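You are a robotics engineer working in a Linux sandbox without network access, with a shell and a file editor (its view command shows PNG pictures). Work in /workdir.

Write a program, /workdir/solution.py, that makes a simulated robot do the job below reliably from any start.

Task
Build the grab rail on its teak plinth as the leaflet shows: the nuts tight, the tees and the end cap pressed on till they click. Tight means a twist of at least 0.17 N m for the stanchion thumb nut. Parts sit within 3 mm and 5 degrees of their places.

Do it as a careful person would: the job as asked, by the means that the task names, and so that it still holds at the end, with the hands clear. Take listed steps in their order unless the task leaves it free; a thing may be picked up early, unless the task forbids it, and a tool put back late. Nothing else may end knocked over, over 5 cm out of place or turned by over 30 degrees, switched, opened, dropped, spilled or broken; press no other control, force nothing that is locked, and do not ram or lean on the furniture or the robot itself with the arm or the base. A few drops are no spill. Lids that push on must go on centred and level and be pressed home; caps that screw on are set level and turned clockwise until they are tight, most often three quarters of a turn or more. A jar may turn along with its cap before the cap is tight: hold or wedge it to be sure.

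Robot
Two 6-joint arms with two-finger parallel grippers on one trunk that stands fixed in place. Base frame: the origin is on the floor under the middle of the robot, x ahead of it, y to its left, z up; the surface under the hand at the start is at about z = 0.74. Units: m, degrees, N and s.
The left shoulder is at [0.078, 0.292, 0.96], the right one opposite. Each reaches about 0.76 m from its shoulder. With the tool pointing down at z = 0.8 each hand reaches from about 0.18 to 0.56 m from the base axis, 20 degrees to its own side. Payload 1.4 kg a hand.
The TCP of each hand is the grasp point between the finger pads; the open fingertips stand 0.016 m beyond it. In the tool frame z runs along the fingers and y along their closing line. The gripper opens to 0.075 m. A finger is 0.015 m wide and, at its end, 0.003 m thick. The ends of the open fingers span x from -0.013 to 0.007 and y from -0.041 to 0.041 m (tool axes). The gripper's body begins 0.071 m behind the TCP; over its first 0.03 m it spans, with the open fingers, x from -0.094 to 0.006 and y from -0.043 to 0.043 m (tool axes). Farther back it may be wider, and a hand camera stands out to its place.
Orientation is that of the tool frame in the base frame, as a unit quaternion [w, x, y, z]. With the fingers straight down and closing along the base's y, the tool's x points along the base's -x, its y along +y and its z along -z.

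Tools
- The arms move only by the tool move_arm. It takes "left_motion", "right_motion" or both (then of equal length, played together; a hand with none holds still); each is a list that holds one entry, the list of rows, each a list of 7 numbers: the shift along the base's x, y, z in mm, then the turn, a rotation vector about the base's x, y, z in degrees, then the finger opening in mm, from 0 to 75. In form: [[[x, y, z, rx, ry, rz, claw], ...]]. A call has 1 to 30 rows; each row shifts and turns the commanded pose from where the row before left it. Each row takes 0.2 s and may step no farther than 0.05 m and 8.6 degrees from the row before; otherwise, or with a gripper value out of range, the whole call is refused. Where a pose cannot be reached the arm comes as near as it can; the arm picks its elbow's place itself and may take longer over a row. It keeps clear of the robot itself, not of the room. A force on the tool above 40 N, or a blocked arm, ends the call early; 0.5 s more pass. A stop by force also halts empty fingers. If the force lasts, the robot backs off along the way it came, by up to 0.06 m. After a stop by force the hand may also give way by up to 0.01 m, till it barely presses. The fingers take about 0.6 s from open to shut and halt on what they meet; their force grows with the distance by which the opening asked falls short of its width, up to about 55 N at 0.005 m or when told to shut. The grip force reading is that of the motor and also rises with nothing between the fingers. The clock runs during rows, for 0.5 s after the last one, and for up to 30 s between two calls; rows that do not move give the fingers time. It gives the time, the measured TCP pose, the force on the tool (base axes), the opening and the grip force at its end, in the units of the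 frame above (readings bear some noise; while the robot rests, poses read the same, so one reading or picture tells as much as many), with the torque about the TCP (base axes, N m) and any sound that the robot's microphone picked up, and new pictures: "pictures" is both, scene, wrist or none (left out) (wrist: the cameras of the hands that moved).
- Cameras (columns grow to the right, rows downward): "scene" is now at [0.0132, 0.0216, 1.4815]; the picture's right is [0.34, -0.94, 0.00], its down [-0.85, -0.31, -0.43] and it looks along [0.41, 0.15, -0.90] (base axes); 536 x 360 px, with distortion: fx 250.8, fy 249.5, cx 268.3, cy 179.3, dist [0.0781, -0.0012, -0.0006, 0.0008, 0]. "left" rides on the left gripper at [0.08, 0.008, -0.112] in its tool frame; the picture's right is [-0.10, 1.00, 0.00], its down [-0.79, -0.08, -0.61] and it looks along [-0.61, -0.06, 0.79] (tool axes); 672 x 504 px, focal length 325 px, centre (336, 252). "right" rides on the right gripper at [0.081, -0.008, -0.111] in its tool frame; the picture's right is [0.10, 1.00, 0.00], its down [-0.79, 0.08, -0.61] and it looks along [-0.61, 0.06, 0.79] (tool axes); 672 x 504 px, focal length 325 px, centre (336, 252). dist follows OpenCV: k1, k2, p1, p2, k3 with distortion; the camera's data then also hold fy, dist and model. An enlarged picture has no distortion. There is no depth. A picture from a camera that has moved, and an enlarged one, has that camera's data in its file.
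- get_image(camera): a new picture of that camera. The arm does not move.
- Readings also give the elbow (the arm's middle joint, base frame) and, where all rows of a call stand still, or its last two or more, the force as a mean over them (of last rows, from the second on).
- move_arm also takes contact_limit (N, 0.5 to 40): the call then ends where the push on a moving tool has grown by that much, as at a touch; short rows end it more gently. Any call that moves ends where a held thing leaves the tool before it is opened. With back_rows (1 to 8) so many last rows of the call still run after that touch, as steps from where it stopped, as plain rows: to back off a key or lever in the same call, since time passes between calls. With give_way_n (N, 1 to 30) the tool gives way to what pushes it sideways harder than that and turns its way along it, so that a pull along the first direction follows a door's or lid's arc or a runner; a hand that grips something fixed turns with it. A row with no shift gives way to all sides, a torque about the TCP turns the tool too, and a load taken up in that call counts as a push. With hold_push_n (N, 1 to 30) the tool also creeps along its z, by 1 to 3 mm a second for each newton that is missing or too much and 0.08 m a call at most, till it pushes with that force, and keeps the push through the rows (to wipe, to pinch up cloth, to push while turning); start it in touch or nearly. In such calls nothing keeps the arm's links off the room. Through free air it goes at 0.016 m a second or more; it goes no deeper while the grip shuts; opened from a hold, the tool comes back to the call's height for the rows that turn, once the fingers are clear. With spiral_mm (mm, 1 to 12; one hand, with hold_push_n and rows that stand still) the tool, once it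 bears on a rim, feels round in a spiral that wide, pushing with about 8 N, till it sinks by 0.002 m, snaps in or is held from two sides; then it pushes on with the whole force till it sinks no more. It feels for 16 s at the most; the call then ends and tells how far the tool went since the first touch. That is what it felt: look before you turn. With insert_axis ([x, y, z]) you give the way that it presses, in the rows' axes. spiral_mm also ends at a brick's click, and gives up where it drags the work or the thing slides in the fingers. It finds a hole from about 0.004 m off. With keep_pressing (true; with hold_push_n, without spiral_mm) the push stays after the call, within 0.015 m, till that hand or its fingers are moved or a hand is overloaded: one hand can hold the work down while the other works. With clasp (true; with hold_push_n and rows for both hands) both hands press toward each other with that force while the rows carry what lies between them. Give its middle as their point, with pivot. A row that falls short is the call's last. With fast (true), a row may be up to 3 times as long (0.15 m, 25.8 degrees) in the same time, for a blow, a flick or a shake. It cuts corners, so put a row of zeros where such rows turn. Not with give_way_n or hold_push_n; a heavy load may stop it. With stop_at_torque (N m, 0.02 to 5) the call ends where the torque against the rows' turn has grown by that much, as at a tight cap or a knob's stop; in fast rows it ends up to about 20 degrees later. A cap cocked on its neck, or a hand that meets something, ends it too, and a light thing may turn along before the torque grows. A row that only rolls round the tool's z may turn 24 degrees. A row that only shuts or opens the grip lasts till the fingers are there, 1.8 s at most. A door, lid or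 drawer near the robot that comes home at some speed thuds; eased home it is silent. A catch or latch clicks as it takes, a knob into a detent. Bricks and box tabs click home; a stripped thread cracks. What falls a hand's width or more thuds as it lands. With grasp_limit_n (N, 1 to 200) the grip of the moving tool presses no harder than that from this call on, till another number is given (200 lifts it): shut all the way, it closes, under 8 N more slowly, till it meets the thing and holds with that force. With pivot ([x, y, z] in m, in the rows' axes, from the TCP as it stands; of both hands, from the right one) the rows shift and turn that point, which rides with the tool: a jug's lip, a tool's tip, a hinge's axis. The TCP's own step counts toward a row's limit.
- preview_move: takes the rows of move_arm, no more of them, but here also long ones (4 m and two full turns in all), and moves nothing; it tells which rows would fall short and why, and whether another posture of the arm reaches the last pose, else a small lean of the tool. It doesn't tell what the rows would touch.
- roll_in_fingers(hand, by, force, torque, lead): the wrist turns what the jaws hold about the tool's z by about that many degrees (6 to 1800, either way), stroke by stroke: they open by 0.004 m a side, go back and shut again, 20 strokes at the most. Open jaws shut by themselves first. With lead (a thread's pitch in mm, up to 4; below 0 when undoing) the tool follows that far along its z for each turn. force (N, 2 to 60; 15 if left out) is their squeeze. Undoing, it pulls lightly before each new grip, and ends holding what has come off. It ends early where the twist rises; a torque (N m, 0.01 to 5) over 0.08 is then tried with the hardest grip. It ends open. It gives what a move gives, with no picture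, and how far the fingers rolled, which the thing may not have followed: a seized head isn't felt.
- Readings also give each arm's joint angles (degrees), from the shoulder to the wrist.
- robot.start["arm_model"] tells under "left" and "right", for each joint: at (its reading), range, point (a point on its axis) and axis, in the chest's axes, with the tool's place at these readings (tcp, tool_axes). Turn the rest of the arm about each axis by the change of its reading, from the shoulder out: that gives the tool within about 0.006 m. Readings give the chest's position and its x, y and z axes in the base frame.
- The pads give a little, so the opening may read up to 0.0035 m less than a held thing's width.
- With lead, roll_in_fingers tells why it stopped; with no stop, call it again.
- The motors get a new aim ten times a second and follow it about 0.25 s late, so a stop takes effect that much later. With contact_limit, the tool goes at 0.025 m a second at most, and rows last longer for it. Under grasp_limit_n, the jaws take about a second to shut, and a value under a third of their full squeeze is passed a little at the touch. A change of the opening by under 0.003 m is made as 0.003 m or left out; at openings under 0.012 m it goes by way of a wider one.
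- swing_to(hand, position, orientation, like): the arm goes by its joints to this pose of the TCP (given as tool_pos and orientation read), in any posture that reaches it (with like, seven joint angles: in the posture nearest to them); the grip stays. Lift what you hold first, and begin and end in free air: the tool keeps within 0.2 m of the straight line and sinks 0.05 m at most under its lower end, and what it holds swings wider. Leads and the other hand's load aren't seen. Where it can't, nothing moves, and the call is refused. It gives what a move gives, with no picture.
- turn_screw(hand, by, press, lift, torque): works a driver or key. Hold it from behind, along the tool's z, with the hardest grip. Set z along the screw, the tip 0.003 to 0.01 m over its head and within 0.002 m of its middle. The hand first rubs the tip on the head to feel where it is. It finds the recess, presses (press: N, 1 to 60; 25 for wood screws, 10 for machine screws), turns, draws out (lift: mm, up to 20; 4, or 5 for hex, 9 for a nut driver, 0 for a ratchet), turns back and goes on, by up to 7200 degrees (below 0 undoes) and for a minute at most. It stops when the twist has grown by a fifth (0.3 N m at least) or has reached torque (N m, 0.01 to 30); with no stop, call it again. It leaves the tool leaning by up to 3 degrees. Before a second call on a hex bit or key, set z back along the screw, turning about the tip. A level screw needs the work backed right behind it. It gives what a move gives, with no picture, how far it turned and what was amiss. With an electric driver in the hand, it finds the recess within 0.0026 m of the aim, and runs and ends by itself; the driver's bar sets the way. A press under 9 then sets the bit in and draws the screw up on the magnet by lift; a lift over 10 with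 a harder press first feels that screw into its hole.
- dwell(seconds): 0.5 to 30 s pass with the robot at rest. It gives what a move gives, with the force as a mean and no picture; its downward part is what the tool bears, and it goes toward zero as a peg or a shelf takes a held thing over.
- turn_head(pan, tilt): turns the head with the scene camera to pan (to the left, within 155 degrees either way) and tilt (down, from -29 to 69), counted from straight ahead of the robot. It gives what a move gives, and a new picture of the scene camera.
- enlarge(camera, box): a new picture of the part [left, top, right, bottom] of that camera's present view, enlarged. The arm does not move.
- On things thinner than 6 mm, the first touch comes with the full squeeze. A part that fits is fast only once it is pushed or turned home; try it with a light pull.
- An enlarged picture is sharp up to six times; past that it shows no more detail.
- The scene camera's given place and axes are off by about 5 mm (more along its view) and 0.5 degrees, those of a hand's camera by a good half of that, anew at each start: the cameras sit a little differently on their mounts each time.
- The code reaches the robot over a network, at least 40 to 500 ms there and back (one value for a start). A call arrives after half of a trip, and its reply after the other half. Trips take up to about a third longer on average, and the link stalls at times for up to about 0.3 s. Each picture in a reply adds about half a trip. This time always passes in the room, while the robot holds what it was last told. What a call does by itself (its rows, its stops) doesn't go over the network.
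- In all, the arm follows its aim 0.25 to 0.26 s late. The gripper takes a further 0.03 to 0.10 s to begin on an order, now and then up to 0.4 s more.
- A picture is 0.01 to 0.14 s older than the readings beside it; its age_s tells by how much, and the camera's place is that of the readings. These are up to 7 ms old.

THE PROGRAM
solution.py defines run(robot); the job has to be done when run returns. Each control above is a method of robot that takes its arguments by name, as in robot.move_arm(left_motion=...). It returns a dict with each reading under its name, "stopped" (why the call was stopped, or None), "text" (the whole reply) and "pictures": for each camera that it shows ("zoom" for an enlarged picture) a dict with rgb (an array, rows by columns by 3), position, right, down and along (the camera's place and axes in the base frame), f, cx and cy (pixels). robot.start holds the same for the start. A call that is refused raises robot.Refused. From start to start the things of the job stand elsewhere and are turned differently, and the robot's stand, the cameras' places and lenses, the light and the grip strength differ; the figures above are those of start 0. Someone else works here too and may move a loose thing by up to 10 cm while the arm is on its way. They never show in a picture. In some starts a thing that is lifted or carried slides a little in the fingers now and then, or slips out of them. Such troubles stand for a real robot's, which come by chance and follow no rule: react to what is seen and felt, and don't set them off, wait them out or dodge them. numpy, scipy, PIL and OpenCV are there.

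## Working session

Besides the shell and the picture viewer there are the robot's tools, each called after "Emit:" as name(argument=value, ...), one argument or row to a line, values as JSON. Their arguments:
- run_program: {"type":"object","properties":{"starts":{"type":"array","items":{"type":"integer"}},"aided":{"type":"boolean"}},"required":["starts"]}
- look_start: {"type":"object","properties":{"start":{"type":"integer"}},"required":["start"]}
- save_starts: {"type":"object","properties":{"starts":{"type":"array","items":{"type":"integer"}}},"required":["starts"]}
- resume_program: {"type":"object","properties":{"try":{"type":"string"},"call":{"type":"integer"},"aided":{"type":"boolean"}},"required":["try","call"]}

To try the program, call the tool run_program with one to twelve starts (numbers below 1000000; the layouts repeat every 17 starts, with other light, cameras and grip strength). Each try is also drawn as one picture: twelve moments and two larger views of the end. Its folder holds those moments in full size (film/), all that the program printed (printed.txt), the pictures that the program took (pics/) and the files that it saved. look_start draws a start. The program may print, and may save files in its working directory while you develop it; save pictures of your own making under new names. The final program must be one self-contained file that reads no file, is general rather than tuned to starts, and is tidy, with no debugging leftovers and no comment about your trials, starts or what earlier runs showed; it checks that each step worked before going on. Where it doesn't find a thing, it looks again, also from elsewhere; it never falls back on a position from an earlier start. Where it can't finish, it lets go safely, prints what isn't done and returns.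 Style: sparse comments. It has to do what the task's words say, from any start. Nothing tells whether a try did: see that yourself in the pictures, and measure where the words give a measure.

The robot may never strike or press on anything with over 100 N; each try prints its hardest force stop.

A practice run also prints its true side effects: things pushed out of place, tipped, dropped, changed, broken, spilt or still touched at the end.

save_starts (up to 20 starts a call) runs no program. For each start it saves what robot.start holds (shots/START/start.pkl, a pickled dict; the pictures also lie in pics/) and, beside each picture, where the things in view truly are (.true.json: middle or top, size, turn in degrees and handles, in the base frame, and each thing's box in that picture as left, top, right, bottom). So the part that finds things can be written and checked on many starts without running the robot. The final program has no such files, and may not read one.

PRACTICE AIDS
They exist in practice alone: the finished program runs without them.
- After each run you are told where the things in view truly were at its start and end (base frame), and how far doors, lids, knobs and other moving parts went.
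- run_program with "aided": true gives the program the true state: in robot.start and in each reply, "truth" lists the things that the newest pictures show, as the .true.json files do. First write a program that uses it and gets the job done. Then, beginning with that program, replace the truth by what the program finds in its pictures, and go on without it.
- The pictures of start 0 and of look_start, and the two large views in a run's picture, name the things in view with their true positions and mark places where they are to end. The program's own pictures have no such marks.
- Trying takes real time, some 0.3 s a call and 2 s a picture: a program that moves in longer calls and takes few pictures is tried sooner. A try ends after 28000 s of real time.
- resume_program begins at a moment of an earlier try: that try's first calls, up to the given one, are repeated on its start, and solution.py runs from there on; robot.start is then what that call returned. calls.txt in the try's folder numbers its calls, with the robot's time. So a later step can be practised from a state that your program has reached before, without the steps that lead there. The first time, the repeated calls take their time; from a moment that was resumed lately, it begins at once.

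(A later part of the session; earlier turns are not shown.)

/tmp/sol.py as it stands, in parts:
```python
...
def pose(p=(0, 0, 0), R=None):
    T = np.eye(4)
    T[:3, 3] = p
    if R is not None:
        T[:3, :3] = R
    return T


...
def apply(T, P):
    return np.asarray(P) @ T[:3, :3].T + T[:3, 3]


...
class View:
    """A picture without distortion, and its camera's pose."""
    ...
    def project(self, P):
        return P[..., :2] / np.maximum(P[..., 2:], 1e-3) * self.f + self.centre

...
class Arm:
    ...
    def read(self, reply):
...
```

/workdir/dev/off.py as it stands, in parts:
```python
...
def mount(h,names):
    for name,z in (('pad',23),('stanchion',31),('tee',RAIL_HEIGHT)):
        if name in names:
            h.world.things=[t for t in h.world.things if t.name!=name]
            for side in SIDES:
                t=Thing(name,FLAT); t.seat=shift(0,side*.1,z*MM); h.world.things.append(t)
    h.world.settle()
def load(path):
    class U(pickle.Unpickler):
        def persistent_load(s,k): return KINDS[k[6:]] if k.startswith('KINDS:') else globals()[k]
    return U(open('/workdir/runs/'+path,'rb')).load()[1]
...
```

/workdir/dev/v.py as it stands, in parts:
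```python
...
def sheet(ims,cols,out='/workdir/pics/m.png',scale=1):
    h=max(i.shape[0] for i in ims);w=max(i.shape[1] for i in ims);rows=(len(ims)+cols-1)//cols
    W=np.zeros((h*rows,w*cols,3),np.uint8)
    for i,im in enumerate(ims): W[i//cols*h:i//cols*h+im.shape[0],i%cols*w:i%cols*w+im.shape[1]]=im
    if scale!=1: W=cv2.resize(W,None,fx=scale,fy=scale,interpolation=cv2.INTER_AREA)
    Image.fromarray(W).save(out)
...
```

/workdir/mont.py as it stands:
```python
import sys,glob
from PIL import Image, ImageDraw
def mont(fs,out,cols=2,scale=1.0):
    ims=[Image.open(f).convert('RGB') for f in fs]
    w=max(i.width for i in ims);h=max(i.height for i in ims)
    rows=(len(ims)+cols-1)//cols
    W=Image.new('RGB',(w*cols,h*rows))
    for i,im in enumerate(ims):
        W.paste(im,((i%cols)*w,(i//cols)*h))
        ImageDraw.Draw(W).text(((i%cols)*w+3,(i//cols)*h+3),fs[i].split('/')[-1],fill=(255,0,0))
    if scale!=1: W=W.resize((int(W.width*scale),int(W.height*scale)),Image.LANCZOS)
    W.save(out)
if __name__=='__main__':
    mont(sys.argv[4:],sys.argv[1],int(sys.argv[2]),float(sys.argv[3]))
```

```bash
cd /workdir && cat src/k_rail.py src/m_run.py; cat dev/full.py dev/build.py dev/harness.py
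```

```text
# The tube's place is given by the y (mm) of its head's shoulder on the plinth.
TUBE_LENGTH, TUBE_HOME, CAP_HOME, CAP_DEPTH = 260, 120, -123, 17
TUBE_AT_TEE, TUBE_IN_GRIP, TUBE_THROUGH = 120 + TUBE_LENGTH, 60 + TUBE_LENGTH, -100 + TUBE_LENGTH


def on_rail(y):
    return shift(0, y * MM, RAIL_HEIGHT * MM)


class Rail(Stanchions):
    def tube_place(self):
        self.world.settle()
        return (inv(self.world.plinth.pose) @ self.world.one('tube').pose)[1, 3] / MM

    def tube_tool(self, y):
        """The pose of the left tool that holds the tube in line with the tees, at that place."""
        roll = (inv(self.world.plinth.pose) @ self.left.tool() @ self.left.load.grip)[:3, 0]
        return self.tool_for(self.left, on_rail(y) @ turn(EY, math.degrees(math.atan2(-roll[2], roll[0]))))

    def watch_tube(self, slant):
        """Measures the tube's tip and the left tee with the right hand, looking about so many degrees from above."""
        world, eye, views = self.world, self.right, []
        for swing, pitch, y, distance in itertools.product(range(0, 81, 20), range(-30, 41, 10), (130, 90), (0.19, 0.23, 0.27)):
            R = turn(EZ, swing) @ pointing(EY, pitch)
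            sight = R[:3, :3] @ eye.mount[:3, :3] @ (0, -0.35, 0.94)
            cost = abs(math.degrees(math.atan2(sight[0], -sight[2])) - slant) / 10 + 3 * abs(sight[1]) + 15 * distance + (130 - y) / 50
            views.append((cost, (world.plinth.pose @ on_rail(y))[:3, 3], pose(R=world.plinth.pose[:3, :3]) @ R, 0.37, distance))
        eye.claw = 75
        if not self.take_view(eye, views, world.obstacles(eye)):
            raise Failed('no place from which to watch the tube')
        self.measure(self.left, eye=eye)

    def start_tube(self):
        """Puts the tube's tip into the left tee, while the right hand watches."""
        arm, seat = self.bring('tube', turns(on_rail(TUBE_AT_TEE), EY, range(-40, 41, 10)), EY, 25, 35, [self.left])
        self.watch_tube(55)
        for _ in range(4):
            self.run_up(arm, self.tool_for(arm, seat, (0, 10, 0)), -self.world.plinth.pose[:3, 1])
            self.watch_tube(55)
            self.watch_tube(-5)
            self.line_up(arm, seat, EY, 6, box((0,), (-TUBE_LENGTH, 40 - TUBE_LENGTH), (0,)), self.right)
            if not self.shove(TUBE_AT_TEE - 8):
                self.wiggle(arm, self.tube_tool(TUBE_AT_TEE - 5), EY, 4.5 * MM)
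            if self.shove(TUBE_AT_TEE - 12) and self.shove(TUBE_AT_TEE - 20) and self.shove(TUBE_AT_TEE - 28):
                return
            self.glide(arm, self.tube_tool(TUBE_AT_TEE + 20), 5)
        raise Failed('the tube does not go into the left tee')

    def shove(self, y):
        """Pushes the tube on to that place; tells whether it followed."""
        self.advance(self.left, self.tube_tool(y))
        note('shove', '%.0f %.1f' % (y, self.tube_place()), gap(self.tube_tool(y), self.left.tool()) / UNITS, self.left.force, self.right.force)
        return self.tube_place() < y + 4.5

    def bring_grip(self, take=True):
        seats = [seat for end in turns(on_rail(0), EZ, (0, 180)) for seat in turns(end, EY, range(-40, 41, 10))]
        return self.bring('grip', seats, EZ, 55, 50, [self.right], take)

    def hold_grip(self):
        """Holds the leather grip between the tees."""
        arm, seat = self.bring_grip()
        ends = box((0,), (-76, 76), (0,))
        self.measure(arm)
        self.line_up(arm, seat, EZ, 37, ends, within=1.5 * MM)
        self.advance(arm, self.tool_for(arm, seat, (0, 0, 6)))
        self.measure(arm)
        for attempt in range(4):
            self.run_up(arm, self.tool_for(arm, seat), -EZ, True)
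            self.measure(arm)
            error = apply(inv(self.world.plinth.pose) @ arm.load.pose, ends) - apply(seat, ends)
            note('grip', error.ravel() / MM, arm.force)
            if np.abs(error).max() < (1 + attempt / 3) * MM:
                return
        if np.abs(error).max() > 3 * MM:
            raise Failed('the grip does not go between the tees')

    def stroke_end(self, tool, width, start):
        """How far the tube can be pushed from a place by a tool that has that pose in the tube's frame."""
        arm, world, tube = self.left, self.world, self.world.all('tube')
        places = np.r_[np.arange(start, TUBE_HOME, -8), TUBE_HOME]
        q = arm.solve(np.array([world.plinth.pose @ on_rail(y) @ tool for y in places]))
        good = arm.room(q) > 3
        for rows, alone in ((places > TUBE_THROUGH - 10, False), (places <= TUBE_THROUGH - 10, True)):
            if (rows & good).any():
                good[rows & good] = world.clearance(arm, q[rows & good], width, world.obstacles(arm, tube, alone), most=8 * MM) > 2.5 * MM
        end = places[max(0, np.argmin(np.r_[good, False]) - 1)]
        return TUBE_IN_GRIP if 240 < end < TUBE_IN_GRIP < start - 15 else end

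    def retake_tube(self):
        """Pinches the tube, which lies in the tees, where it can be pushed farthest; by its head if that gets it home."""
        arm, world, tube = self.left, self.world, self.world.one('tube')
        place, obstacles, options = self.tube_place(), world.obstacles(arm, [tube]), []
        for (y, width), side, pitch, roll in itertools.product(((9, 29), (12, 29), (-22, 22), (-45, 22), (-70, 22)), SIDES,
                                                               range(-45, 46, 15), range(-30, 31, 15)):
            tool = shift(y=y * MM) @ turn(EY, roll) @ turn(EZ, side * 90) @ pointing(EY, pitch) @ shift(MM, 0, (-3 if y < 10 else -8) * MM)
            options.append(Grasp(tool, width, abs(pitch) / 30 + abs(roll) / 20 + (9 - y) / 5 * (y < 9) + (y > 9)))
        best, farthest = None, place - 15 if place > TUBE_HOME + 15 else math.inf
        for grasp in sorted(options, key=lambda grasp: grasp.cost):
            T = world.plinth.pose @ on_rail(place) @ grasp.tool
            q = arm.solve(np.array([T, drawn_back(T, 45 * MM)]))
            if arm.room(q).min() > 4 and world.clearance(arm, q, grasp.opening, obstacles, most=8 * MM).min() > 3 * MM:
                end = self.stroke_end(grasp.tool, grasp.width, place)
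                if end < farthest - 10 or end == TUBE_HOME:
                    best, farthest = grasp, end
                if end == TUBE_HOME:
                    break
        if not best:
            raise Failed('no way to push the tube on')
        note('retake', best.tool[:3, 3] / MM, best.tool[:3, 2], best.tool[:3, 0], farthest)
        arm.claw = best.opening
        self.travel(arm, arm.solve(drawn_back(world.plinth.pose @ on_rail(place) @ best.tool, 45 * MM)))
        view = self.look(arm)
        self.sight.plinth(arm, view)
        if not self.sight.in_tees(view, tube):
            raise Missing('the tube is not where it was')
        T = tube.pose @ best.tool
        self.run_up(arm, drawn_back(T, 25 * MM), T[:3, 2])
        self.run_up(arm, drawn_back(T, 25 * MM), T[:3, 2], again=True)
        self.advance(arm, T)
        self.set_claw(arm, 0)
        if abs(arm.width + 1 - best.width) > 4:
            raise Missing('the fingers did not close on the tube')
        arm.load, tube.grip, tube.seat = tube, inv(arm.tool()) @ tube.pose, None
        tube.grip[1, 3] = inv(best.tool)[1, 3]
        arm.lag, arm.weight, arm.busy = np.zeros(6), 0.0, True
        return farthest

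    def leave_tube(self):
        """Lets go of the tube; while most of it is outside, it tips in the left tee."""
        tube, place = self.left.load, self.tube_place()
        self.advance(self.left, self.tube_tool(place))
        self.release(self.left)
        self.left.busy = False
        tube.seat = on_rail(100) @ turn(EX, -np.interp(place, (235, 275, 320), (0, 1.5, 4.5))) @ shift(y=(place - 100) * MM)
        self.withdraw(self.left)

    def feed(self, goal):
        """Pushes the tube on in short steps; where it meets a rim, the grip is waggled to lead its tip in."""
        snags, aim = 0, self.tube_place()
        while (place := self.tube_place()) > goal + 3:
            hard = aim < place - 12
            aim = max(aim - 11, place - 20, goal - max(0, place - aim))
            self.shove(aim)
            if hard and self.tube_place() > place - 2:
                snags, aim = snags + 1, place - 4
                if snags > 4:
                    raise Failed('the tube does not go through')
                self.shove(aim)
                arm = self.right if self.right.load else self.left
                self.wiggle(arm, arm.tool() if self.right.load else self.tube_tool(aim), EY, 5 * MM)

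    def thread_tube(self):
        """Pushes the tube through the left tee, the grip and the right tee, till its head is home."""
        left, right = self.arms
        if self.world.one('tube').seat is None:
            self.bring_grip(take=False)
            self.start_tube()
            left.busy = True
            try:
                self.attempt(self.hold_grip, tries=3)
                self.feed(TUBE_IN_GRIP)
            except Exception:
                left.busy = False
                raise
            right.busy = True
        while True:
            if left.load:
                tool = inv(self.world.plinth.pose @ on_rail(self.tube_place())) @ self.tube_tool(self.tube_place())
                end = self.stroke_end(tool, left.width, self.tube_place())
            else:
                end = self.retake_tube()
            self.feed(max(end, TUBE_THROUGH))
            if right.load and end <= TUBE_THROUGH:
                right.busy = False
                self.let_go(right, on_rail(0))
                self.park(right)
            self.feed(max(end, TUBE_HOME + 8))
            if end == TUBE_HOME:
                return self.seat_tube()
            self.leave_tube()

    def seat_tube(self):
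        """Pushes on till the head stops at the left tee, and takes that for its place."""
        for y in (TUBE_HOME - 4, TUBE_HOME - 14):
            self.shove(y)
        error = self.tube_place() - TUBE_HOME
        if abs(error) > 8:
            raise Failed('the tube does not go home')
        self.left.load.grip = self.left.load.grip @ shift(y=-error * MM)
        self.shove(TUBE_HOME - 4)

    def back_tube(self):
        """Has the left hand hold the tube's head against the left tee."""
        if not self.left.load:
            self.park(self.right)
            self.retake_tube()
            self.seat_tube()

    def set_cap(self):
        """Presses the cap on while the left hand backs the tube's head."""
        seats = turns(on_rail(CAP_HOME) @ turn(EX, 90), EZ, range(0, 360, 10))
        if not self.left.load:
            self.bring('cap', seats, -EY, CAP_DEPTH + 20, 62, [self.right], False)
        self.back_tube()
        arm, seat = self.bring('cap', seats, -EY, CAP_DEPTH + 20, 62, [self.right])
        self.enter(arm, seat, -EY, CAP_DEPTH, 6, np.zeros((1, 3)))
        self.advance(arm, self.tool_for(arm, seat, (0, -4, 0)), 2.5)
        way = self.world.plinth.pose[:3, 1]
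        if not self.press({arm: self.tool_for(arm, seat, (0, -2, 0)), self.left: self.tube_tool(TUBE_HOME)}, {arm: 42 * way, self.left: -44 * way}):
            raise Failed('the cap does not click')
        self.let_go(arm, seat)

    def inspect(self):
        """A close view of the rail from the head, placed by the plinth."""
        self.park(self.right)
        region = apply(self.world.plinth.pose, box((-80, 80), (-160, 160), (0, 130)))
        view = scene_views(self.robot, 5, [region])[1][0]
        if not self.sight.plinth(None, view, learn=False):
            raise Missing('the plinth is not where it was')
        return view

    def centre_grip(self):
        """Slides the grip along the tube to the middle between the tees."""
        world, arm, grip = self.world, self.right, self.world.one('grip')
        for tries in range(6):
            offset = self.sight.grip_offset(self.inspect())
            if offset is None:
                raise Missing('the grip is not to be seen between the tees')
            if abs(offset) < 0.7 + 0.15 * tries:
                return
            self.back_tube()
            move = self.moves(grip, grip.pose, [(grip.pose, 0)], [arm], lift=10 * MM * EZ)
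            if not move:
                raise Failed('the grip is out of reach')
            arm.claw = move.grasp.opening
            self.travel(arm, arm.solve(drawn_back(grip.pose @ move.grasp.tool, 45 * MM)))
            self.measure(arm)
            T, way = grip.pose @ move.grasp.tool, -np.sign(offset) * world.plinth.pose[:3, 1]
            self.glide(arm, T, 8)
            for again in (False, True):
                self.run_up(arm, T, way, again)
            self.set_claw(arm, 0, grip.kind.squeeze)
            goal = shift(*(abs(offset) * MM * way)) @ arm.tool()
            for _ in range(4):
                self.advance(arm, goal, 1)
                note('nudge', gap(arm.tool(), goal)[:3] / MM, arm.force)
                if gap(arm.tool(), goal)[:3] @ way < 0.4 * MM:
                    break
            self.set_claw(arm, move.grasp.opening)
            self.withdraw(arm)
        raise Failed('the grip does not stay in the middle')

    def finish(self):
        """Centres the grip, takes both hands away and looks at the result."""
        self.centre_grip()
        if self.left.load:
            self.leave_tube()
        self.park(self.left)
        view, tube = self.inspect(), self.world.one('tube')
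        tube.seat = on_rail(TUBE_HOME)
        offset, cap = self.sight.grip_offset(view), self.sight.seated(view, self.world.one('cap'), box((0,), (0, 3, -3), (0,)) / MM)
        note('RESULT', offset, cap is not None and cap[:3, 3] / MM)
        if offset is None or abs(offset) > 1.6:
            raise Failed('the grip has slid off the middle')
        if cap is None or abs(cap[1, 3] / MM - CAP_HOME) > 2:
            self.back_tube()
            raise Failed('the tube and its cap are not home')

    def recover(self):
        left = self.left
        if left.busy and not self.holds(left):
            self.world.one('tube').seat = on_rail(self.tube_place()) if self.tube_place() < TUBE_IN_GRIP + 8 else None
            left.busy = False
        if left.busy and self.tube_place() < TUBE_IN_GRIP + 8:
            if not left.in_step:
                self.regain_step(left)
            self.leave_tube()
        super().recover()


# ---------------------------------------------------------------- the whole job

class Job(Rail):
    def steps(self):
        sides = {1: 'left', -1: 'right'}
        return ([('finding the parts', self.begin), ('making room', self.make_room)]
                + [(f'the {sides[side]} {name}', self.lay, name, side) for name in ('pad', 'stanchion') for side in SIDES]
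                + [(f'nut {k + 1}', self.fasten, stud) for k, stud in enumerate(box((50, -50), (100, -100), (0,))[[0, 2, 1, 3]])]
                + [(f'the {sides[side]} tee', self.set_tee, side) for side in SIDES]
                + [('the grip and the tube', self.thread_tube), ('the end cap', self.set_cap), ('centring the grip', self.finish)])

    def begin(self):
        if not self.world.things:
            self.survey()
        for arm in self.arms:
            self.calibrate(arm)

    def give_up(self):
        """Lays down what the hands hold and takes them away."""
        for _ in range(3):
            try:
                if self.right.busy:
                    self.right.busy = False
                    self.let_go(self.right, on_rail(0))
                self.recover()
                for arm in self.arms:
                    self.park(arm)
                return
            except Exception as trouble:
                print('While letting go:', trouble)

    def build(self, first=0):
        steps = self.steps()
        for k, (name, *step) in enumerate(steps[first:], first):
            try:
                self.attempt(*step)
            except Exception as trouble:
                print(f'Stopped at {name}: {trouble}. Not done:', ', '.join(step[0] for step in steps[k:]))
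                return self.give_up()
            checkpoint(self, k + 1)
        print('The grab rail is built.')


def run(robot):
    job = Job(robot)
    job.wake()
    job.build()
import glob,traceback
for _f in sorted(glob.glob('/workdir/src/*.py'))+['/workdir/dev/harness.py']: exec(compile(open(_f).read(),_f,'exec'))
def run(robot):
    global SPY
    SPY=robot=Spy(robot); h=Job(robot)
    h.wake(); h.build()
    note('END',[(t['name'],t['centre'],t['yaw']) for t in robot.truth if t['name'] in NAMES])
# builds the final program: python3 dev/build.py [out]
import glob,re,sys,ast
src=''.join(open(f).read() for f in sorted(glob.glob('/workdir/src/*.py')))
lines=[l for l in src.split('\n') if not re.match(r'\s*(if [^:]+: )?(note|lag_log|checkpoint|note_trouble)\(',l)]
src='\n'.join(lines)
src=re.sub(r'except Exception as trouble:\n(\s+if done ==)',r'except Exception:\n\1',src)
ast.parse(src)
assert not re.search(r'\b(note|nut_truth|truth|checkpoint|SPY)\b',src)
open(sys.argv[1] if sys.argv[1:] else '/workdir/solution.py','w').write(src)
print(len(lines),'lines, longest',max(map(len,lines)))
# dev only: loaded after the sources; truth-based survey, notes, fit pictures, checkpoints
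import pickle,os,time,json
from PIL import Image
np.set_printoptions(precision=1,suppress=True,linewidth=200)
NAMES={'teak plinth':'plinth','stanchion pad':'pad','rail stanchion':'stanchion','stanchion thumb nut':'nut','tee fitting':'tee','rail end cap':'cap','leather grip':'grip','grab rail tube':'tube','tube rest':'rest','grab rail leaflet':'leaflet'}
def truth_pose(t):
    n=NAMES[t['name']]; c=np.array(t['centre']); sh=KINDS[n].shape
    if n in('tube','grip'): R=turn(EZ,t['yaw']+180)
    elif n=='tee' and t['tilt']>45: R=turn(EZ,t['yaw']-90)@turn(EY,90)
    else: R=turn(EZ,wrap(t['yaw']+90,180))
    return pose(c-R[:3,:3]@sh.middle,R[:3,:3])
class Spy:
    def __init__(s,r): s.r=r; s.start=r.start; s.Refused=r.Refused; s.n=0; s.t=0; s.truth=[]; s.texts=[]
    def __getattr__(s,k):
        f=getattr(s.r,k)
        def g(**a):
            r=f(**a); s.n+=1; s.t=r.get('time',s.t); s.truth=r.get('truth',s.truth); s.last=r
            extra=[l for l in r['text'].split('\n') if l and not l.startswith(('time','left','right','chest','head','picture','stops so far','hardest press'))]
            if extra and k not in('get_image','enlarge'): note('REPLY',k,' | '.join(extra)[:300])
            return r
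        return g
SPY=None; LOG=open('notes.txt','w')
ALL=open('all.txt','w')
def note(*a):
    for f in (ALL,) if a[0].startswith('   ') else (ALL,LOG): print(f'[{SPY.n} {SPY.t:.0f}s]',*a,file=f,flush=True)
_Fit=Fit; os.makedirs('fits',exist_ok=True); _last=[None,None,0]
class Fit(_Fit):
    def __init__(s,view,frame,parts,spread,reaches,blockers=()):
        super().__init__(view,frame,parts,spread,reaches,blockers)
        if _last[0] is not view: _last[0]=view; _last[1]=view.rgb.astype(np.uint8).copy(); _last[2]=SPY.n
        uv=view.project(apply(s.seen,s.points)); e=s.errors(s.x)
        for p,ee,ww in zip(uv,e,s.weight):
            cv2.circle(_last[1],tuple((p*16).astype(int)),16,(0,255,0) if ww>.3 and abs(ee)<2*s.scale else (255,0,255),-1,cv2.LINE_AA,4)
        Image.fromarray(_last[1]).save(f'fits/{_last[2]:04d}.jpg',quality=88)
        name=[k.name for k in KINDS.values() if k.shape is parts[0][0]]
        note('   fit',*name,'share %.2f n %.0f'%(s.share,s.count),s.x[:3]/MM,s.x[3:]/DEG)
def truth_survey(h):
    r=h.robot.turn_head(pan=5,tilt=58); T={}
    for t in h.robot.start.get('truth',[])+r['truth']: T[t['name'],tuple(np.round(t['centre'],2))]=t
    h.world.things=[Thing(NAMES[t['name']],truth_pose(t)) for t in T.values() if t['name'] in NAMES]
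    for t in T.values():
        if t['name'].startswith(('teal','blue')):
            c=np.array(t['centre'])[:2]-(.085*t['name'].startswith('blue'),0); h.world.corner=c-(.07,-.813)
            h.world.clutter=[Shape([Solid(box((c[0]/MM-35,c[0]/MM+205),(c[1]/MM-88,c[1]/MM+88),(740,778)))])]
    if not h.world.all('rest'): h.world.things.append(Thing('rest',h.world.all('grip')[0].pose@shift(-.029,0,-.029)))
    if not h.world.all('leaflet'): h.world.things.append(Thing('leaflet',h.world.all('rest')[0].pose@shift(.2,.04,0)))
    note('things',[t.name for t in h.world.things],h.world.corner*1e3)
    h.sight.calibrator.forget_place(h.world.plinth.pose,8,1)
def checkpoint(h,name):
    robot,h.robot=h.robot,None
    import copyreg
    ids={id(v):k for k,v in globals().items() if isinstance(v,(Shape,type))}; ids.update({id(v):'KINDS:'+k for k,v in KINDS.items()})
    class P(pickle.Pickler):
        def persistent_id(s,o): return ids.get(id(o))
    P(open(f'ck_{name}.pkl','wb')).dump((SPY.n,h)); h.robot=robot; note('CHECKPOINT',name,SPY.n)
def restore(path,robot):
    class U(pickle.Unpickler):
        def persistent_load(s,k): return KINDS[k[6:]] if k.startswith('KINDS:') else globals()[k]
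    n,h=U(open(path,'rb')).load(); h.robot=robot; robot.n=n; return h
def nearest_truth(thing):
    c=[t for t in SPY.truth if NAMES.get(t['name'])==thing.name]
    return min(c,key=lambda t:norm(t['centre']-thing.middle)) if c else None
_measure=Hands.measure
def _m(h,arm,*a,**k):
    v=_measure(h,arm,*a,**k); P=nearest_truth(h.world.plinth)
    if P:
        ep=h.world.plinth.middle-P['centre']; t=arm.load and nearest_truth(arm.load)
        if t: e=arm.load.middle-t['centre']; note('   TRUTH',arm.name,arm.load.name,'rel',(e-ep)/MM,'plinth',ep/MM,'yaw %.0f'%heading(-arm.tool()[:3,0]))
    return v
Hands.measure=_m
def nut_truth(n):
    t=nearest_truth(n); return t and ('%.1f'%((t['centre'][2]-TABLE)/MM),t['yaw'])
def resurvey(h):
    for a in h.arms: h.park(a)
    r=h.robot.turn_head(pan=5,tilt=58); w=h.world; keep=[t for t in w.things if t.seat is not None or t.name=='plinth']
    new=[Thing(NAMES[t['name']],truth_pose(t)) for t in r['truth'] if t['name'] in NAMES]
    new=[t for t in new if not any(k.name==t.name and norm(k.middle-t.middle)<(.2 if t.name=='plinth' else .015) for k in keep)]
    for n in('rest','leaflet'):
        if not any(t.name==n for t in new): new+=w.all(n)
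    w.things=keep+new; note('things',[t.name for t in new])
LAG=open('lag.txt','w')
def lag_log(arm,k): print(arm.name[0],arm.load.name if arm.load else '-',arm.run_ups,*np.round(np.r_[arm.q/DEG,arm.sides,(arm.aim-arm.q)/DEG],3),file=LAG,flush=True)
def boot(robot,pattern):
    global SPY
    SPY=robot=Spy(robot); s=os.getcwd().split('start')[-1]
    return restore('/workdir/runs/'+pattern%s,robot)
def rel_truth(h,thing):
    t=nearest_truth(thing); P=nearest_truth(h.world.plinth)
    return t and P and ((np.array(t['centre'])-P['centre'])/MM,t['yaw'],t.get('tilt'))
_restore=restore
def restore(path,robot):
    h=_restore(path,robot)
    for a in h.arms: a.__dict__.setdefault('busy',False)
    for t in h.world.all('tee'):
        if t.seat is not None: t.seat[2,3]=RAIL_HEIGHT*MM
    return h

_restore2=restore
def restore(path,robot):
    h=_restore2(path,robot); h.sight.__dict__.setdefault('sights',[EX,EZ]); [a.__dict__.setdefault('weight',0.) for a in h.arms]; return h

def staged(h,steps):
    try:
        for name,f in steps: f(); checkpoint(h,name)
    except BaseException:
        checkpoint(h,'fail'); raise

import traceback
def note_trouble(h,step,e):
    tb=traceback.extract_tb(e.__traceback__)
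    note('TROUBLE',step.__name__,type(e).__name__,e,'@','>'.join(f.name for f in tb[1:]), tb[-1].lineno if not isinstance(e,Failed) else '')
_restore3=restore
def restore(path,robot):
    h=_restore3(path,robot); [a.__dict__.setdefault('way_out',EZ) for a in h.arms]
    for t in h.world.things: t.kind=KINDS[t.name]; t.shape=t.kind.shape
    return h
```

```bash
cd /workdir && ls runs | tail -12 && ls runs/051_start5 runs/051_start5/pics | head -50 && cat dev/fing.py | head -50 && cat dev/off.py dev/t.sh dev/n.sh && ls shots | tr '\n' ' ' && ls shots/5 shots/5/pics
```

```text
048_start17
048_start18
048_start23
048_start25
048_start26
048_start29
048_start30
048_start31
049_start5
049_start8
050_start8
051_start5
runs/051_start5:
a.png
b.png
c.png
calls.txt
d.png
film
film.png
pics
printed.txt
solution.py

runs/051_start5/pics:
193_zoom.json
193_zoom.png
195_zoom.json
195_zoom.png
197_zoom.json
197_zoom.png
199_zoom.json
199_zoom.png
exec(open('/workdir/dev/v.py').read())
st,log=pickle.load(open('/workdir/runs/014_start54/log.pkl','rb'))
ims=[]
for k,(T,r) in enumerate(log):
    v=View(r['pictures']['zoom']); C=inv(v.pose)@T
    a,z=np.meshgrid(np.arange(-120,120,.4),np.arange(-200,40,.4))
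    P=np.stack([a,0*a+np.sign(inv(C)[1,3])*20,z] if k==0 else [0*a+6,a,z],-1)*MM
    im=np.clip(v.sample(v.project(apply(C,P)))*1.8,0,255).astype(np.uint8)
    for i in range(0,600,50):
        cv2.line(im,(i,0),(i,600),(255,60,60),1);cv2.line(im,(0,i),(600,i),(255,60,60),1)
        cv2.putText(im,str(int(i*.4-120)),(i+2,12),0,.4,(255,255,0));cv2.putText(im,str(int(i*.4-200)),(2,i-2),0,.4,(255,255,0))
    ims.append(im); print(inv(C)[:3,3])
sheet(ims,3)
# offline world from a saved start
exec(open('/workdir/dev/v.py').read())
sys.path.insert(0,'/workdir/dev'); from lay import things as lay_things
_h=open('/workdir/dev/harness.py').read(); exec(_h[_h.index('NAMES='):_h.index('class Spy')])
def note(*a): pass
def lag_log(*a): pass
class Dummy:
    def __init__(s,st): s.start=st
def offline(s):
    st=pickle.load(open(f'/workdir/shots/{s}/start.pkl','rb')); h=Hands(Dummy(st))
    T={}
    for k in (s,s+17):
        for t in lay_things(k): T[t['name'],tuple(np.round(t['centre'],2))]=t
    h.world.things=[Thing(NAMES[t['name']],truth_pose(t)) for t in T.values() if t['name'] in NAMES]
    for t in T.values():
        if t['name'].startswith(('teal','blue')):
            c=np.array(t['centre'])[:2]-(.085*t['name'].startswith('blue'),0); h.world.corner=c-(.07,-.813)
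            h.world.clutter=[Shape([Solid(box((c[0]/MM-35,c[0]/MM+205),(c[1]/MM-88,c[1]/MM+88),(740,778)))])]
    if not h.world.all('rest'): h.world.things.append(Thing('rest',h.world.all('grip')[0].pose@shift(-.029,0,-.029)))
    if not h.world.all('leaflet'): h.world.things.append(Thing('leaflet',h.world.all('rest')[0].pose@shift(.2,.04,0)))
    for a in h.arms: a.q=PARK.copy(); a.aim=PARK.copy(); a.width=75
    return h
def mount(h,names):
    for name,z in (('pad',23),('stanchion',31),('tee',RAIL_HEIGHT)):
        if name in names:
            h.world.things=[t for t in h.world.things if t.name!=name]
            for side in SIDES:
                t=Thing(name,FLAT); t.seat=shift(0,side*.1,z*MM); h.world.things.append(t)
    h.world.settle()
def load(path):
    class U(pickle.Unpickler):
        def persistent_load(s,k): return KINDS[k[6:]] if k.startswith('KINDS:') else globals()[k]
    return U(open('/workdir/runs/'+path,'rb')).load()[1]
def built(s,names=('pad','stanchion','tee')):
    h=offline(s); h.__class__=Job; w=h.world
    if w.plinth.pose[0,3]<.29:
        dx=min(.298,w.all('rest')[0].pose[0,3]-.052-.072+.03)-w.plinth.pose[0,3]; w.plinth.pose=pose((w.plinth.pose[0,3]+dx,w.plinth.pose[1,3],TABLE))
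        for n in('rest','tube','grip'): w.all(n)[0].pose[0,3]+=.02
    w.all('leaflet')[0].pose=pose((w.corner[0]+.47,w.plinth.pose[1,3]+.0,TABLE))
    w.things=[t for t in w.things if t.name!='nut']
    mount(h,names); return h
def replay(h,run,pic):
    """Puts the arm where a saved picture was taken; gives its view."""
    j=json.load(open(f'/workdir/runs/{run}/pics/{pic}.json')); j['rgb']=np.array(Image.open(f'/workdir/runs/{run}/pics/{pic}.png').convert('RGB')); v=View(j)
    a=h.left if 'left' in pic else h.right; c=a.calibration; a.calibration=c*0; a.q=a.solve(v.pose@inv(a.mount)); a.calibration=c; a.motion=np.zeros(6); v.pose=a.camera(); return a,v
#!/bin/bash
# troubles only
for r in "$@"; do echo "== $r"; W=${W:-210} /workdir/dev/n.sh $r | grep -E 'TROUBLE|REPLY|RESULT' | grep -vE 'torque grew|heard: snap$'; done
#!/bin/bash
# compact notes: dev/n.sh RUN [from] [to]
sed -E 's/ ?\|? ?hardest press of base[^|]*//; s/ ?\|? ?stops so far[^|]*//; s/; the commanded pose[^@]*//' /workdir/runs/$1/notes.txt | grep -vE 'REPLY [a-z_]+ *$|\] stroke ' | awk -v a=${2:-0} -v b=${3:-99999} '{n=substr($1,2)+0; if(n>=a&&n<=b) print}' | cut -c1-${W:-200}
0 1 10 11 12 13 14 15 16 17 18 19 2 20 21 22 23 24 25 26 27 28 29 3 30 31 32 33 37 4 5 54 6 7 71 8 9 shots/5:
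pics
start.pkl

shots/5/pics:
000_left.json
000_left.png
000_left.true.json
000_right.json
000_right.png
000_right.true.json
000_scene.json
000_scene.png
000_scene.true.json
```

```bash
cd /workdir && cat dev/mock.py && cat solution.py
```

```text
# offline planning test of the whole job: python3 dev/mock.py [-v] [-r seed] layouts...
exec(open('/workdir/dev/off.py').read())
import traceback
VERB='-v' in sys.argv
DEAD_BAND=DEAD_BAND*1e-3; KINDS['tube'].weight=0
LOG=[]
def note(*a):
    if a[0] in('retake','window'): LOG.append(a[0]+' '+' '.join(str(np.round(x,1)) if isinstance(x,np.ndarray) else str(x) for x in a[1:]))
def note_trouble(h,step,e):
    tb=traceback.extract_tb(e.__traceback__)
    print('   TROUBLE',step.__name__,type(e).__name__,e,'@','>'.join(f.name for f in tb[1:]),tb[-1].lineno,flush=True); globals()['TB']=e.__traceback__
def checkpoint(h,k): pass
def nut_truth(n): pass
class Eyes(Sight):
    def plinth(s,arm,view,reach=0,learn=True): s.world.settle(); s.calibrator.views[arm]=s.calibrator.views.get(arm,0)+1; return True
    def loose(s,*a): return True
    def seated(s,view,thing,*a): return thing.seat
    def held(s,*a): s.world.settle(); return True
    def watched(s,*a): s.world.settle(); return True
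    def in_tees(s,*a): return True
    def grip_offset(s,v): s.n=getattr(s,'n',0)+1; return -2.5 if s.n==1 else 0
class Mock(Job):
    rows_n=0; low=(99,)
    def play(s,aims,**o):
        for arm,rows in aims.items():
            if arm.room(rows[:,:6]).min()<-1: print('   LIMIT',arm.name,traceback.extract_stack()[-3].name,traceback.extract_stack()[-2].name)
            arm.q=rows[-1,:6].copy(); arm.aim=arm.q.copy(); arm.in_step=True
            if rows.shape[1]>6: arm.claw=rows[-1,6]
            if arm.claw>0: arm.width=arm.claw
        s.rows_n+=max(map(len,aims.values()))+3
    def regain_step(s,arm): arm.in_step=True
    def look(s,arm): return None
    def set_claw(s,arm,opening,squeeze=200):
        arm.claw=opening; f=sys._getframe(1).f_locals
        arm.width=opening or (f['best'].width if 'best' in f else f['grasp'].width if 'grasp' in f else 6)
    def survey(s):
        for a in s.arms: s.park(a)
    def inspect(s): s.park(s.right)
    def press(s,*a):
        for arm,T in a[0].items(): assert not np.isnan(s.strain(arm,T,a[1][arm])).any()
        return True
    def pick(s,arm,thing,grasp):
        T=thing.pose@grasp.tool
        LOG.append('pick %s %s lean %.0f q %s'%(thing.name,arm.name,math.degrees(math.acos(-T[2,2])),np.round(arm.solve(T)/DEG)))
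        super().pick(arm,thing,grasp)
    def put_down(s,arm,place):
        LOG.append('RELAY %s %s'%(arm.load.name,np.round(place[:3,3]/MM))); super().put_down(arm,place)
    def screw(s,stud):
        nut=s.at_seat('nut',shift(*stud)); arm,pitch,first,last=s.stroke_window(nut); note('window',arm.name,pitch,first-last)
        s.park(s.other(arm)); arm.claw=36
        s.travel(arm,arm.solve(shift(z=25*MM)@s.nut_tool(nut,first,pitch))); s.run_up(arm,shift(z=14*MM)@s.nut_tool(nut,first,pitch),-EZ)
        nut.seat=shift(*stud[:2],PLATE_TOP*MM); s.advance(arm,s.nut_tool(nut,last,pitch)); s.withdraw(arm); s.rows_n+=600*90/(first-last)
    def shove(s,y): return super().shove(max(y,TUBE_HOME))
    def drag(s,goals):
        w=s.world; super().drag(goals)
        push=apply(goals[0],PLINTH.points)[:,0].max()-apply(w.one('rest').pose,REST.points)[:,0].min()
        for n in('rest','tube','grip'): w.one(n).pose[0,3]+=max(0,push)
    def attempt(s,step,*what,tries=6): return super().attempt(step,*what,tries=1)
    def give_up(s): s.failed=True
def mock(k,seed=0):
    h=offline(k); h.__class__=Mock; h.sight.__class__=Eyes; w=h.world; R=np.random.default_rng(seed*100+k)
    things,w.corner,cl=pickle.load(open(f'/workdir/worlds/{k}.pkl','rb')); w.things=[Thing(*t) for t in things]; w.clutter=[Shape([Solid(c)]) for c in cl]
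    for a in h.arms:
        a.calibration[:]=0
        if seed: a.calibration[:6]=R.normal(size=6)*1.6*DEG
    return h
if __name__=='__main__':
    args=[a for a in sys.argv[1:] if a!='-v']; seed=first=0
    while args and args[0][0]=='-':
        if args[0]=='-r': seed=int(args[1])
        if args[0]=='-f': first=int(args[1])
        args=args[2:]
    for k in map(int,args or range(17)):
        h=mock(k,seed); LOG.clear(); t=time.process_time(); w=h.world
        print('LAYOUT',k,np.round(w.plinth.pose[:2,3]/MM),'corner',np.round(w.corner/MM),{n:len(w.all(n)) for n,l in LOOKS.items() if len(w.all(n))!=l[0]} or '',flush=True)
        h.build(first)
        print('   cpu %.0f s, %.0f s of rows;'%(time.process_time()-t,h.rows_n*.2),'; '.join(l for l in LOG if VERB or l.startswith('RELAY')).replace('; ','\n      ' if VERB else '; '),flush=True)
from PIL import Image
def run(robot):
    def shot(n):
        r=robot.enlarge(camera='left',box=[236,150,436,300]); Image.fromarray(r['pictures']['zoom']['rgb']).save(n+'.png')
        print(n,r.get('left_tool_pos'),r.get('left_width'),[(t['centre'],t.get('tilt')) for t in r.get('truth',[]) if 'nut' in t['name']])
    shot('a')
    for k,w in enumerate((30,25,0)):
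        r=robot.move_arm(left_motion=[[[0,0,0,0,0,0,w]]]); print(r['left_tool_pos'],r['left_width'],r['left_ft_force']); shot('bcd'[k])
```

```bash
cd /workdir && cat dev/v.py && python3 mont.py /tmp/m.png 2 1 runs/051_start5/a.png runs/051_start5/d.png shots/5/pics/000_left.png shots/8/pics/000_right.png
```

```text
import sys,pickle,json,glob,time
for _f in sorted(glob.glob('/workdir/src/*.py')): exec(compile(open(_f).read(),_f,'exec'))
from PIL import Image
np.set_printoptions(precision=2,suppress=True,linewidth=220)
def draw(fit,s=1,im=None):
    v=fit.view
    if im is None: im=cv2.resize(v.rgb.astype(np.uint8),None,fx=s,fy=s,interpolation=cv2.INTER_CUBIC)
    uv=v.project(apply(fit.seen,fit.points)); e=fit.errors(fit.x)
    for p,nn,ee,ww in zip(uv,fit.normals,e,fit.weight):
        a=(p+.5)*s-.5; ok=ww>.3 and abs(ee)<2*fit.scale
        cv2.circle(im,tuple((a*16).astype(int)),16,(0,255,0) if ok else (255,0,255),-1,cv2.LINE_AA,4)
    return im
def sheet(ims,cols,out='/workdir/pics/m.png',scale=1):
    h=max(i.shape[0] for i in ims);w=max(i.shape[1] for i in ims);rows=(len(ims)+cols-1)//cols
    W=np.zeros((h*rows,w*cols,3),np.uint8)
    for i,im in enumerate(ims): W[i//cols*h:i//cols*h+im.shape[0],i%cols*w:i%cols*w+im.shape[1]]=im
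    if scale!=1: W=cv2.resize(W,None,fx=scale,fy=scale,interpolation=cv2.INTER_AREA)
    Image.fromarray(W).save(out)
def plot(series,w=300,h=220,lines=True,title=''):
    im=np.full((h,w,3),255,np.uint8); S=[(np.arange(len(s)),np.asarray(s)) if not isinstance(s,tuple) else s for s in series]
    X=np.concatenate([s[0] for s in S]);Y=np.concatenate([s[1] for s in S]);x0,x1,y0,y1=X.min(),X.max()+1e-9,Y.min(),Y.max()+1e-9
    f=lambda x,y:(int(35+(x-x0)/(x1-x0)*(w-42)),int(h-15-(y-y0)/(y1-y0)*(h-25)))
    for y in np.linspace(y0,y1,5): cv2.line(im,f(x0,y),f(x1,y),(225,)*3);cv2.putText(im,'%.2f'%y,(0,f(x0,y)[1]+3),0,.33,(0,0,0))
    for x in np.linspace(x0,x1,4): cv2.putText(im,'%.2f'%x,(min(f(x,y0)[0]-10,w-32),h-3),0,.33,(0,0,0))
    for (xs,ys),c in zip(S,[(0,0,0),(0,0,255),(255,0,0),(0,160,0),(200,0,200),(200,140,0)]):
        P=[f(x,y) for x,y in zip(xs,ys)]
        for p in P: cv2.circle(im,p,2,c,-1)
        if lines: cv2.polylines(im,[np.array(P)],False,c)
    cv2.putText(im,title,(40,12),0,.4,(0,0,0)); return im
```

View /tmp/m.png

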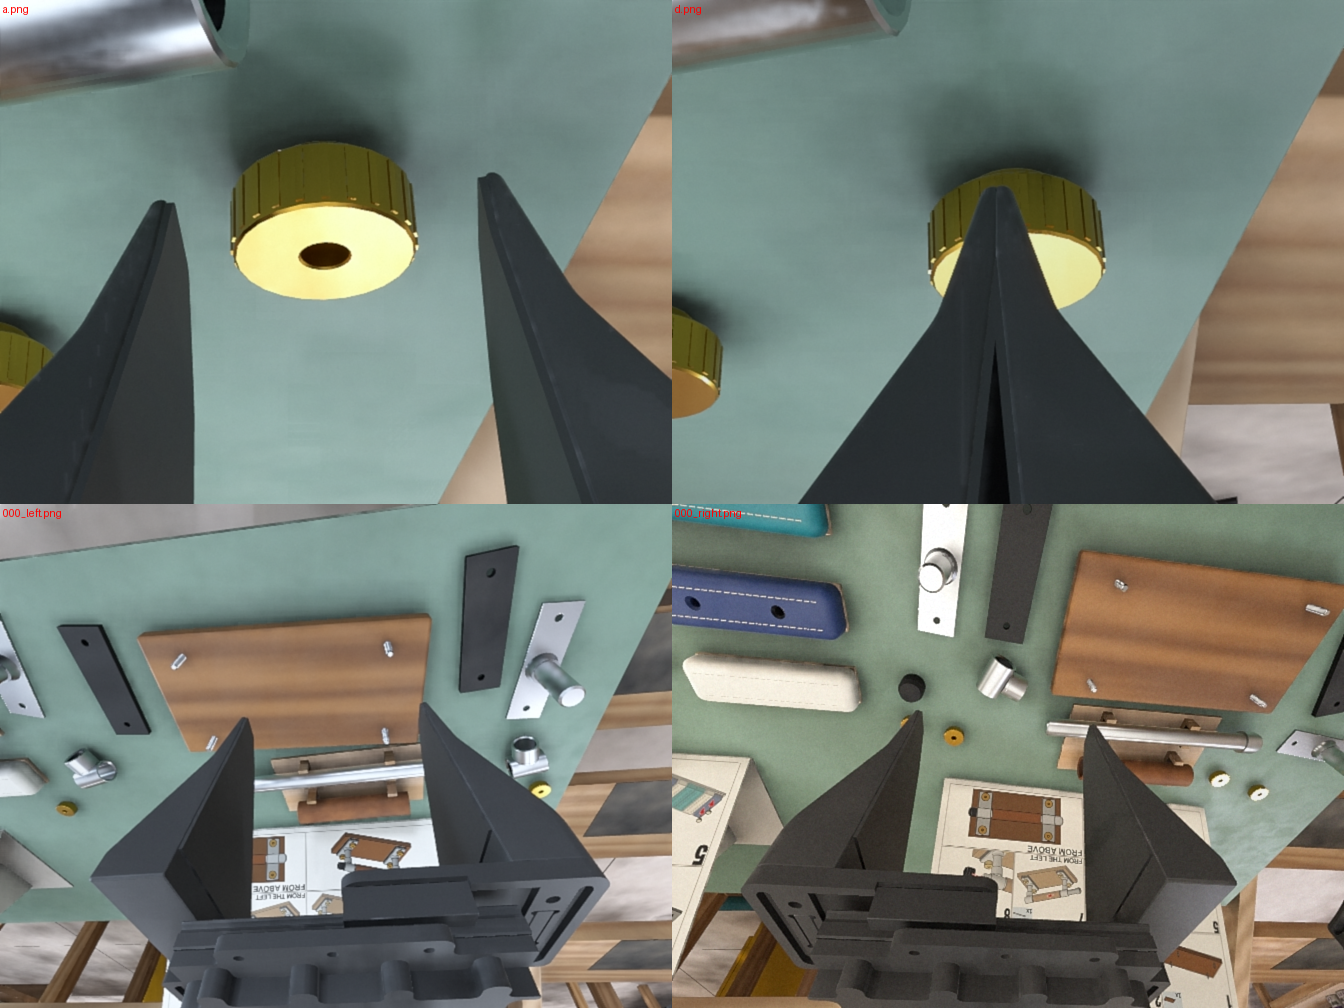

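```bash
cd /workdir && cp -r src bak/src_6 && cat > dev/fing2.py <<'E'
exec(open('/workdir/dev/off.py').read())
from scipy.optimize import least_squares
S=sorted(int(d) for d in __import__('os').listdir('/workdir/shots'))
data=[]
for s in S:
    st=pickle.load(open(f'/workdir/shots/{s}/start.pkl','rb'))
    for n in('left','right'):
        a=Arm(n,st); v=View(st['pictures'][n]); v.pose=a.mount.copy(); data.append((s,n,v,st[n+'_width']/MM))
print(np.array([d[2].pose[:3,3] for d in data if d[1]=='left']).std(0)/MM, np.array([d[2].pose[:3,3] for d in data if d[1]=='left']).mean(0)/MM,[d[2].f for d in data[:12]],[d[3] for d in data[:8]])
ims=[]
for s,n,v,w in data[:6]:
    im=cv2.resize(v.rgb.astype(np.uint8)[180:320,180:500],None,fx=3,fy=3,interpolation=cv2.INTER_CUBIC)
    for side in SIDES:
        P=np.array([(7,13,-22),(7,7,0),(7,3,16.5),(7,0,16.5),(-5,0,16.5),(-22,0,0),(-43,0,-22)])*(1,side,1)+(0,side*w/2,0)
        uv=(v.project(apply(inv(v.pose),P*MM))-(180,180)+.5)*3-.5
        cv2.polylines(im,[(uv*16).astype(np.int32)],False,(255,0,255),1,cv2.LINE_AA,4)
    ims.append(im)
sheet(ims,2,scale=.8)
E
python3 dev/fing2.py
```

```text
[0.53 0.42 0.22] [  80.16    8.08 -111.35] [325.2, 325.2, 325.2, 325.2, 325.2, 325.2, 325.2, 325.2, 325.2, 325.2, 325.2, 325.2] [75.0, 75.0, 75.0, 75.0, 74.89999999999999, 74.89999999999999, 75.0, 75.0]
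```

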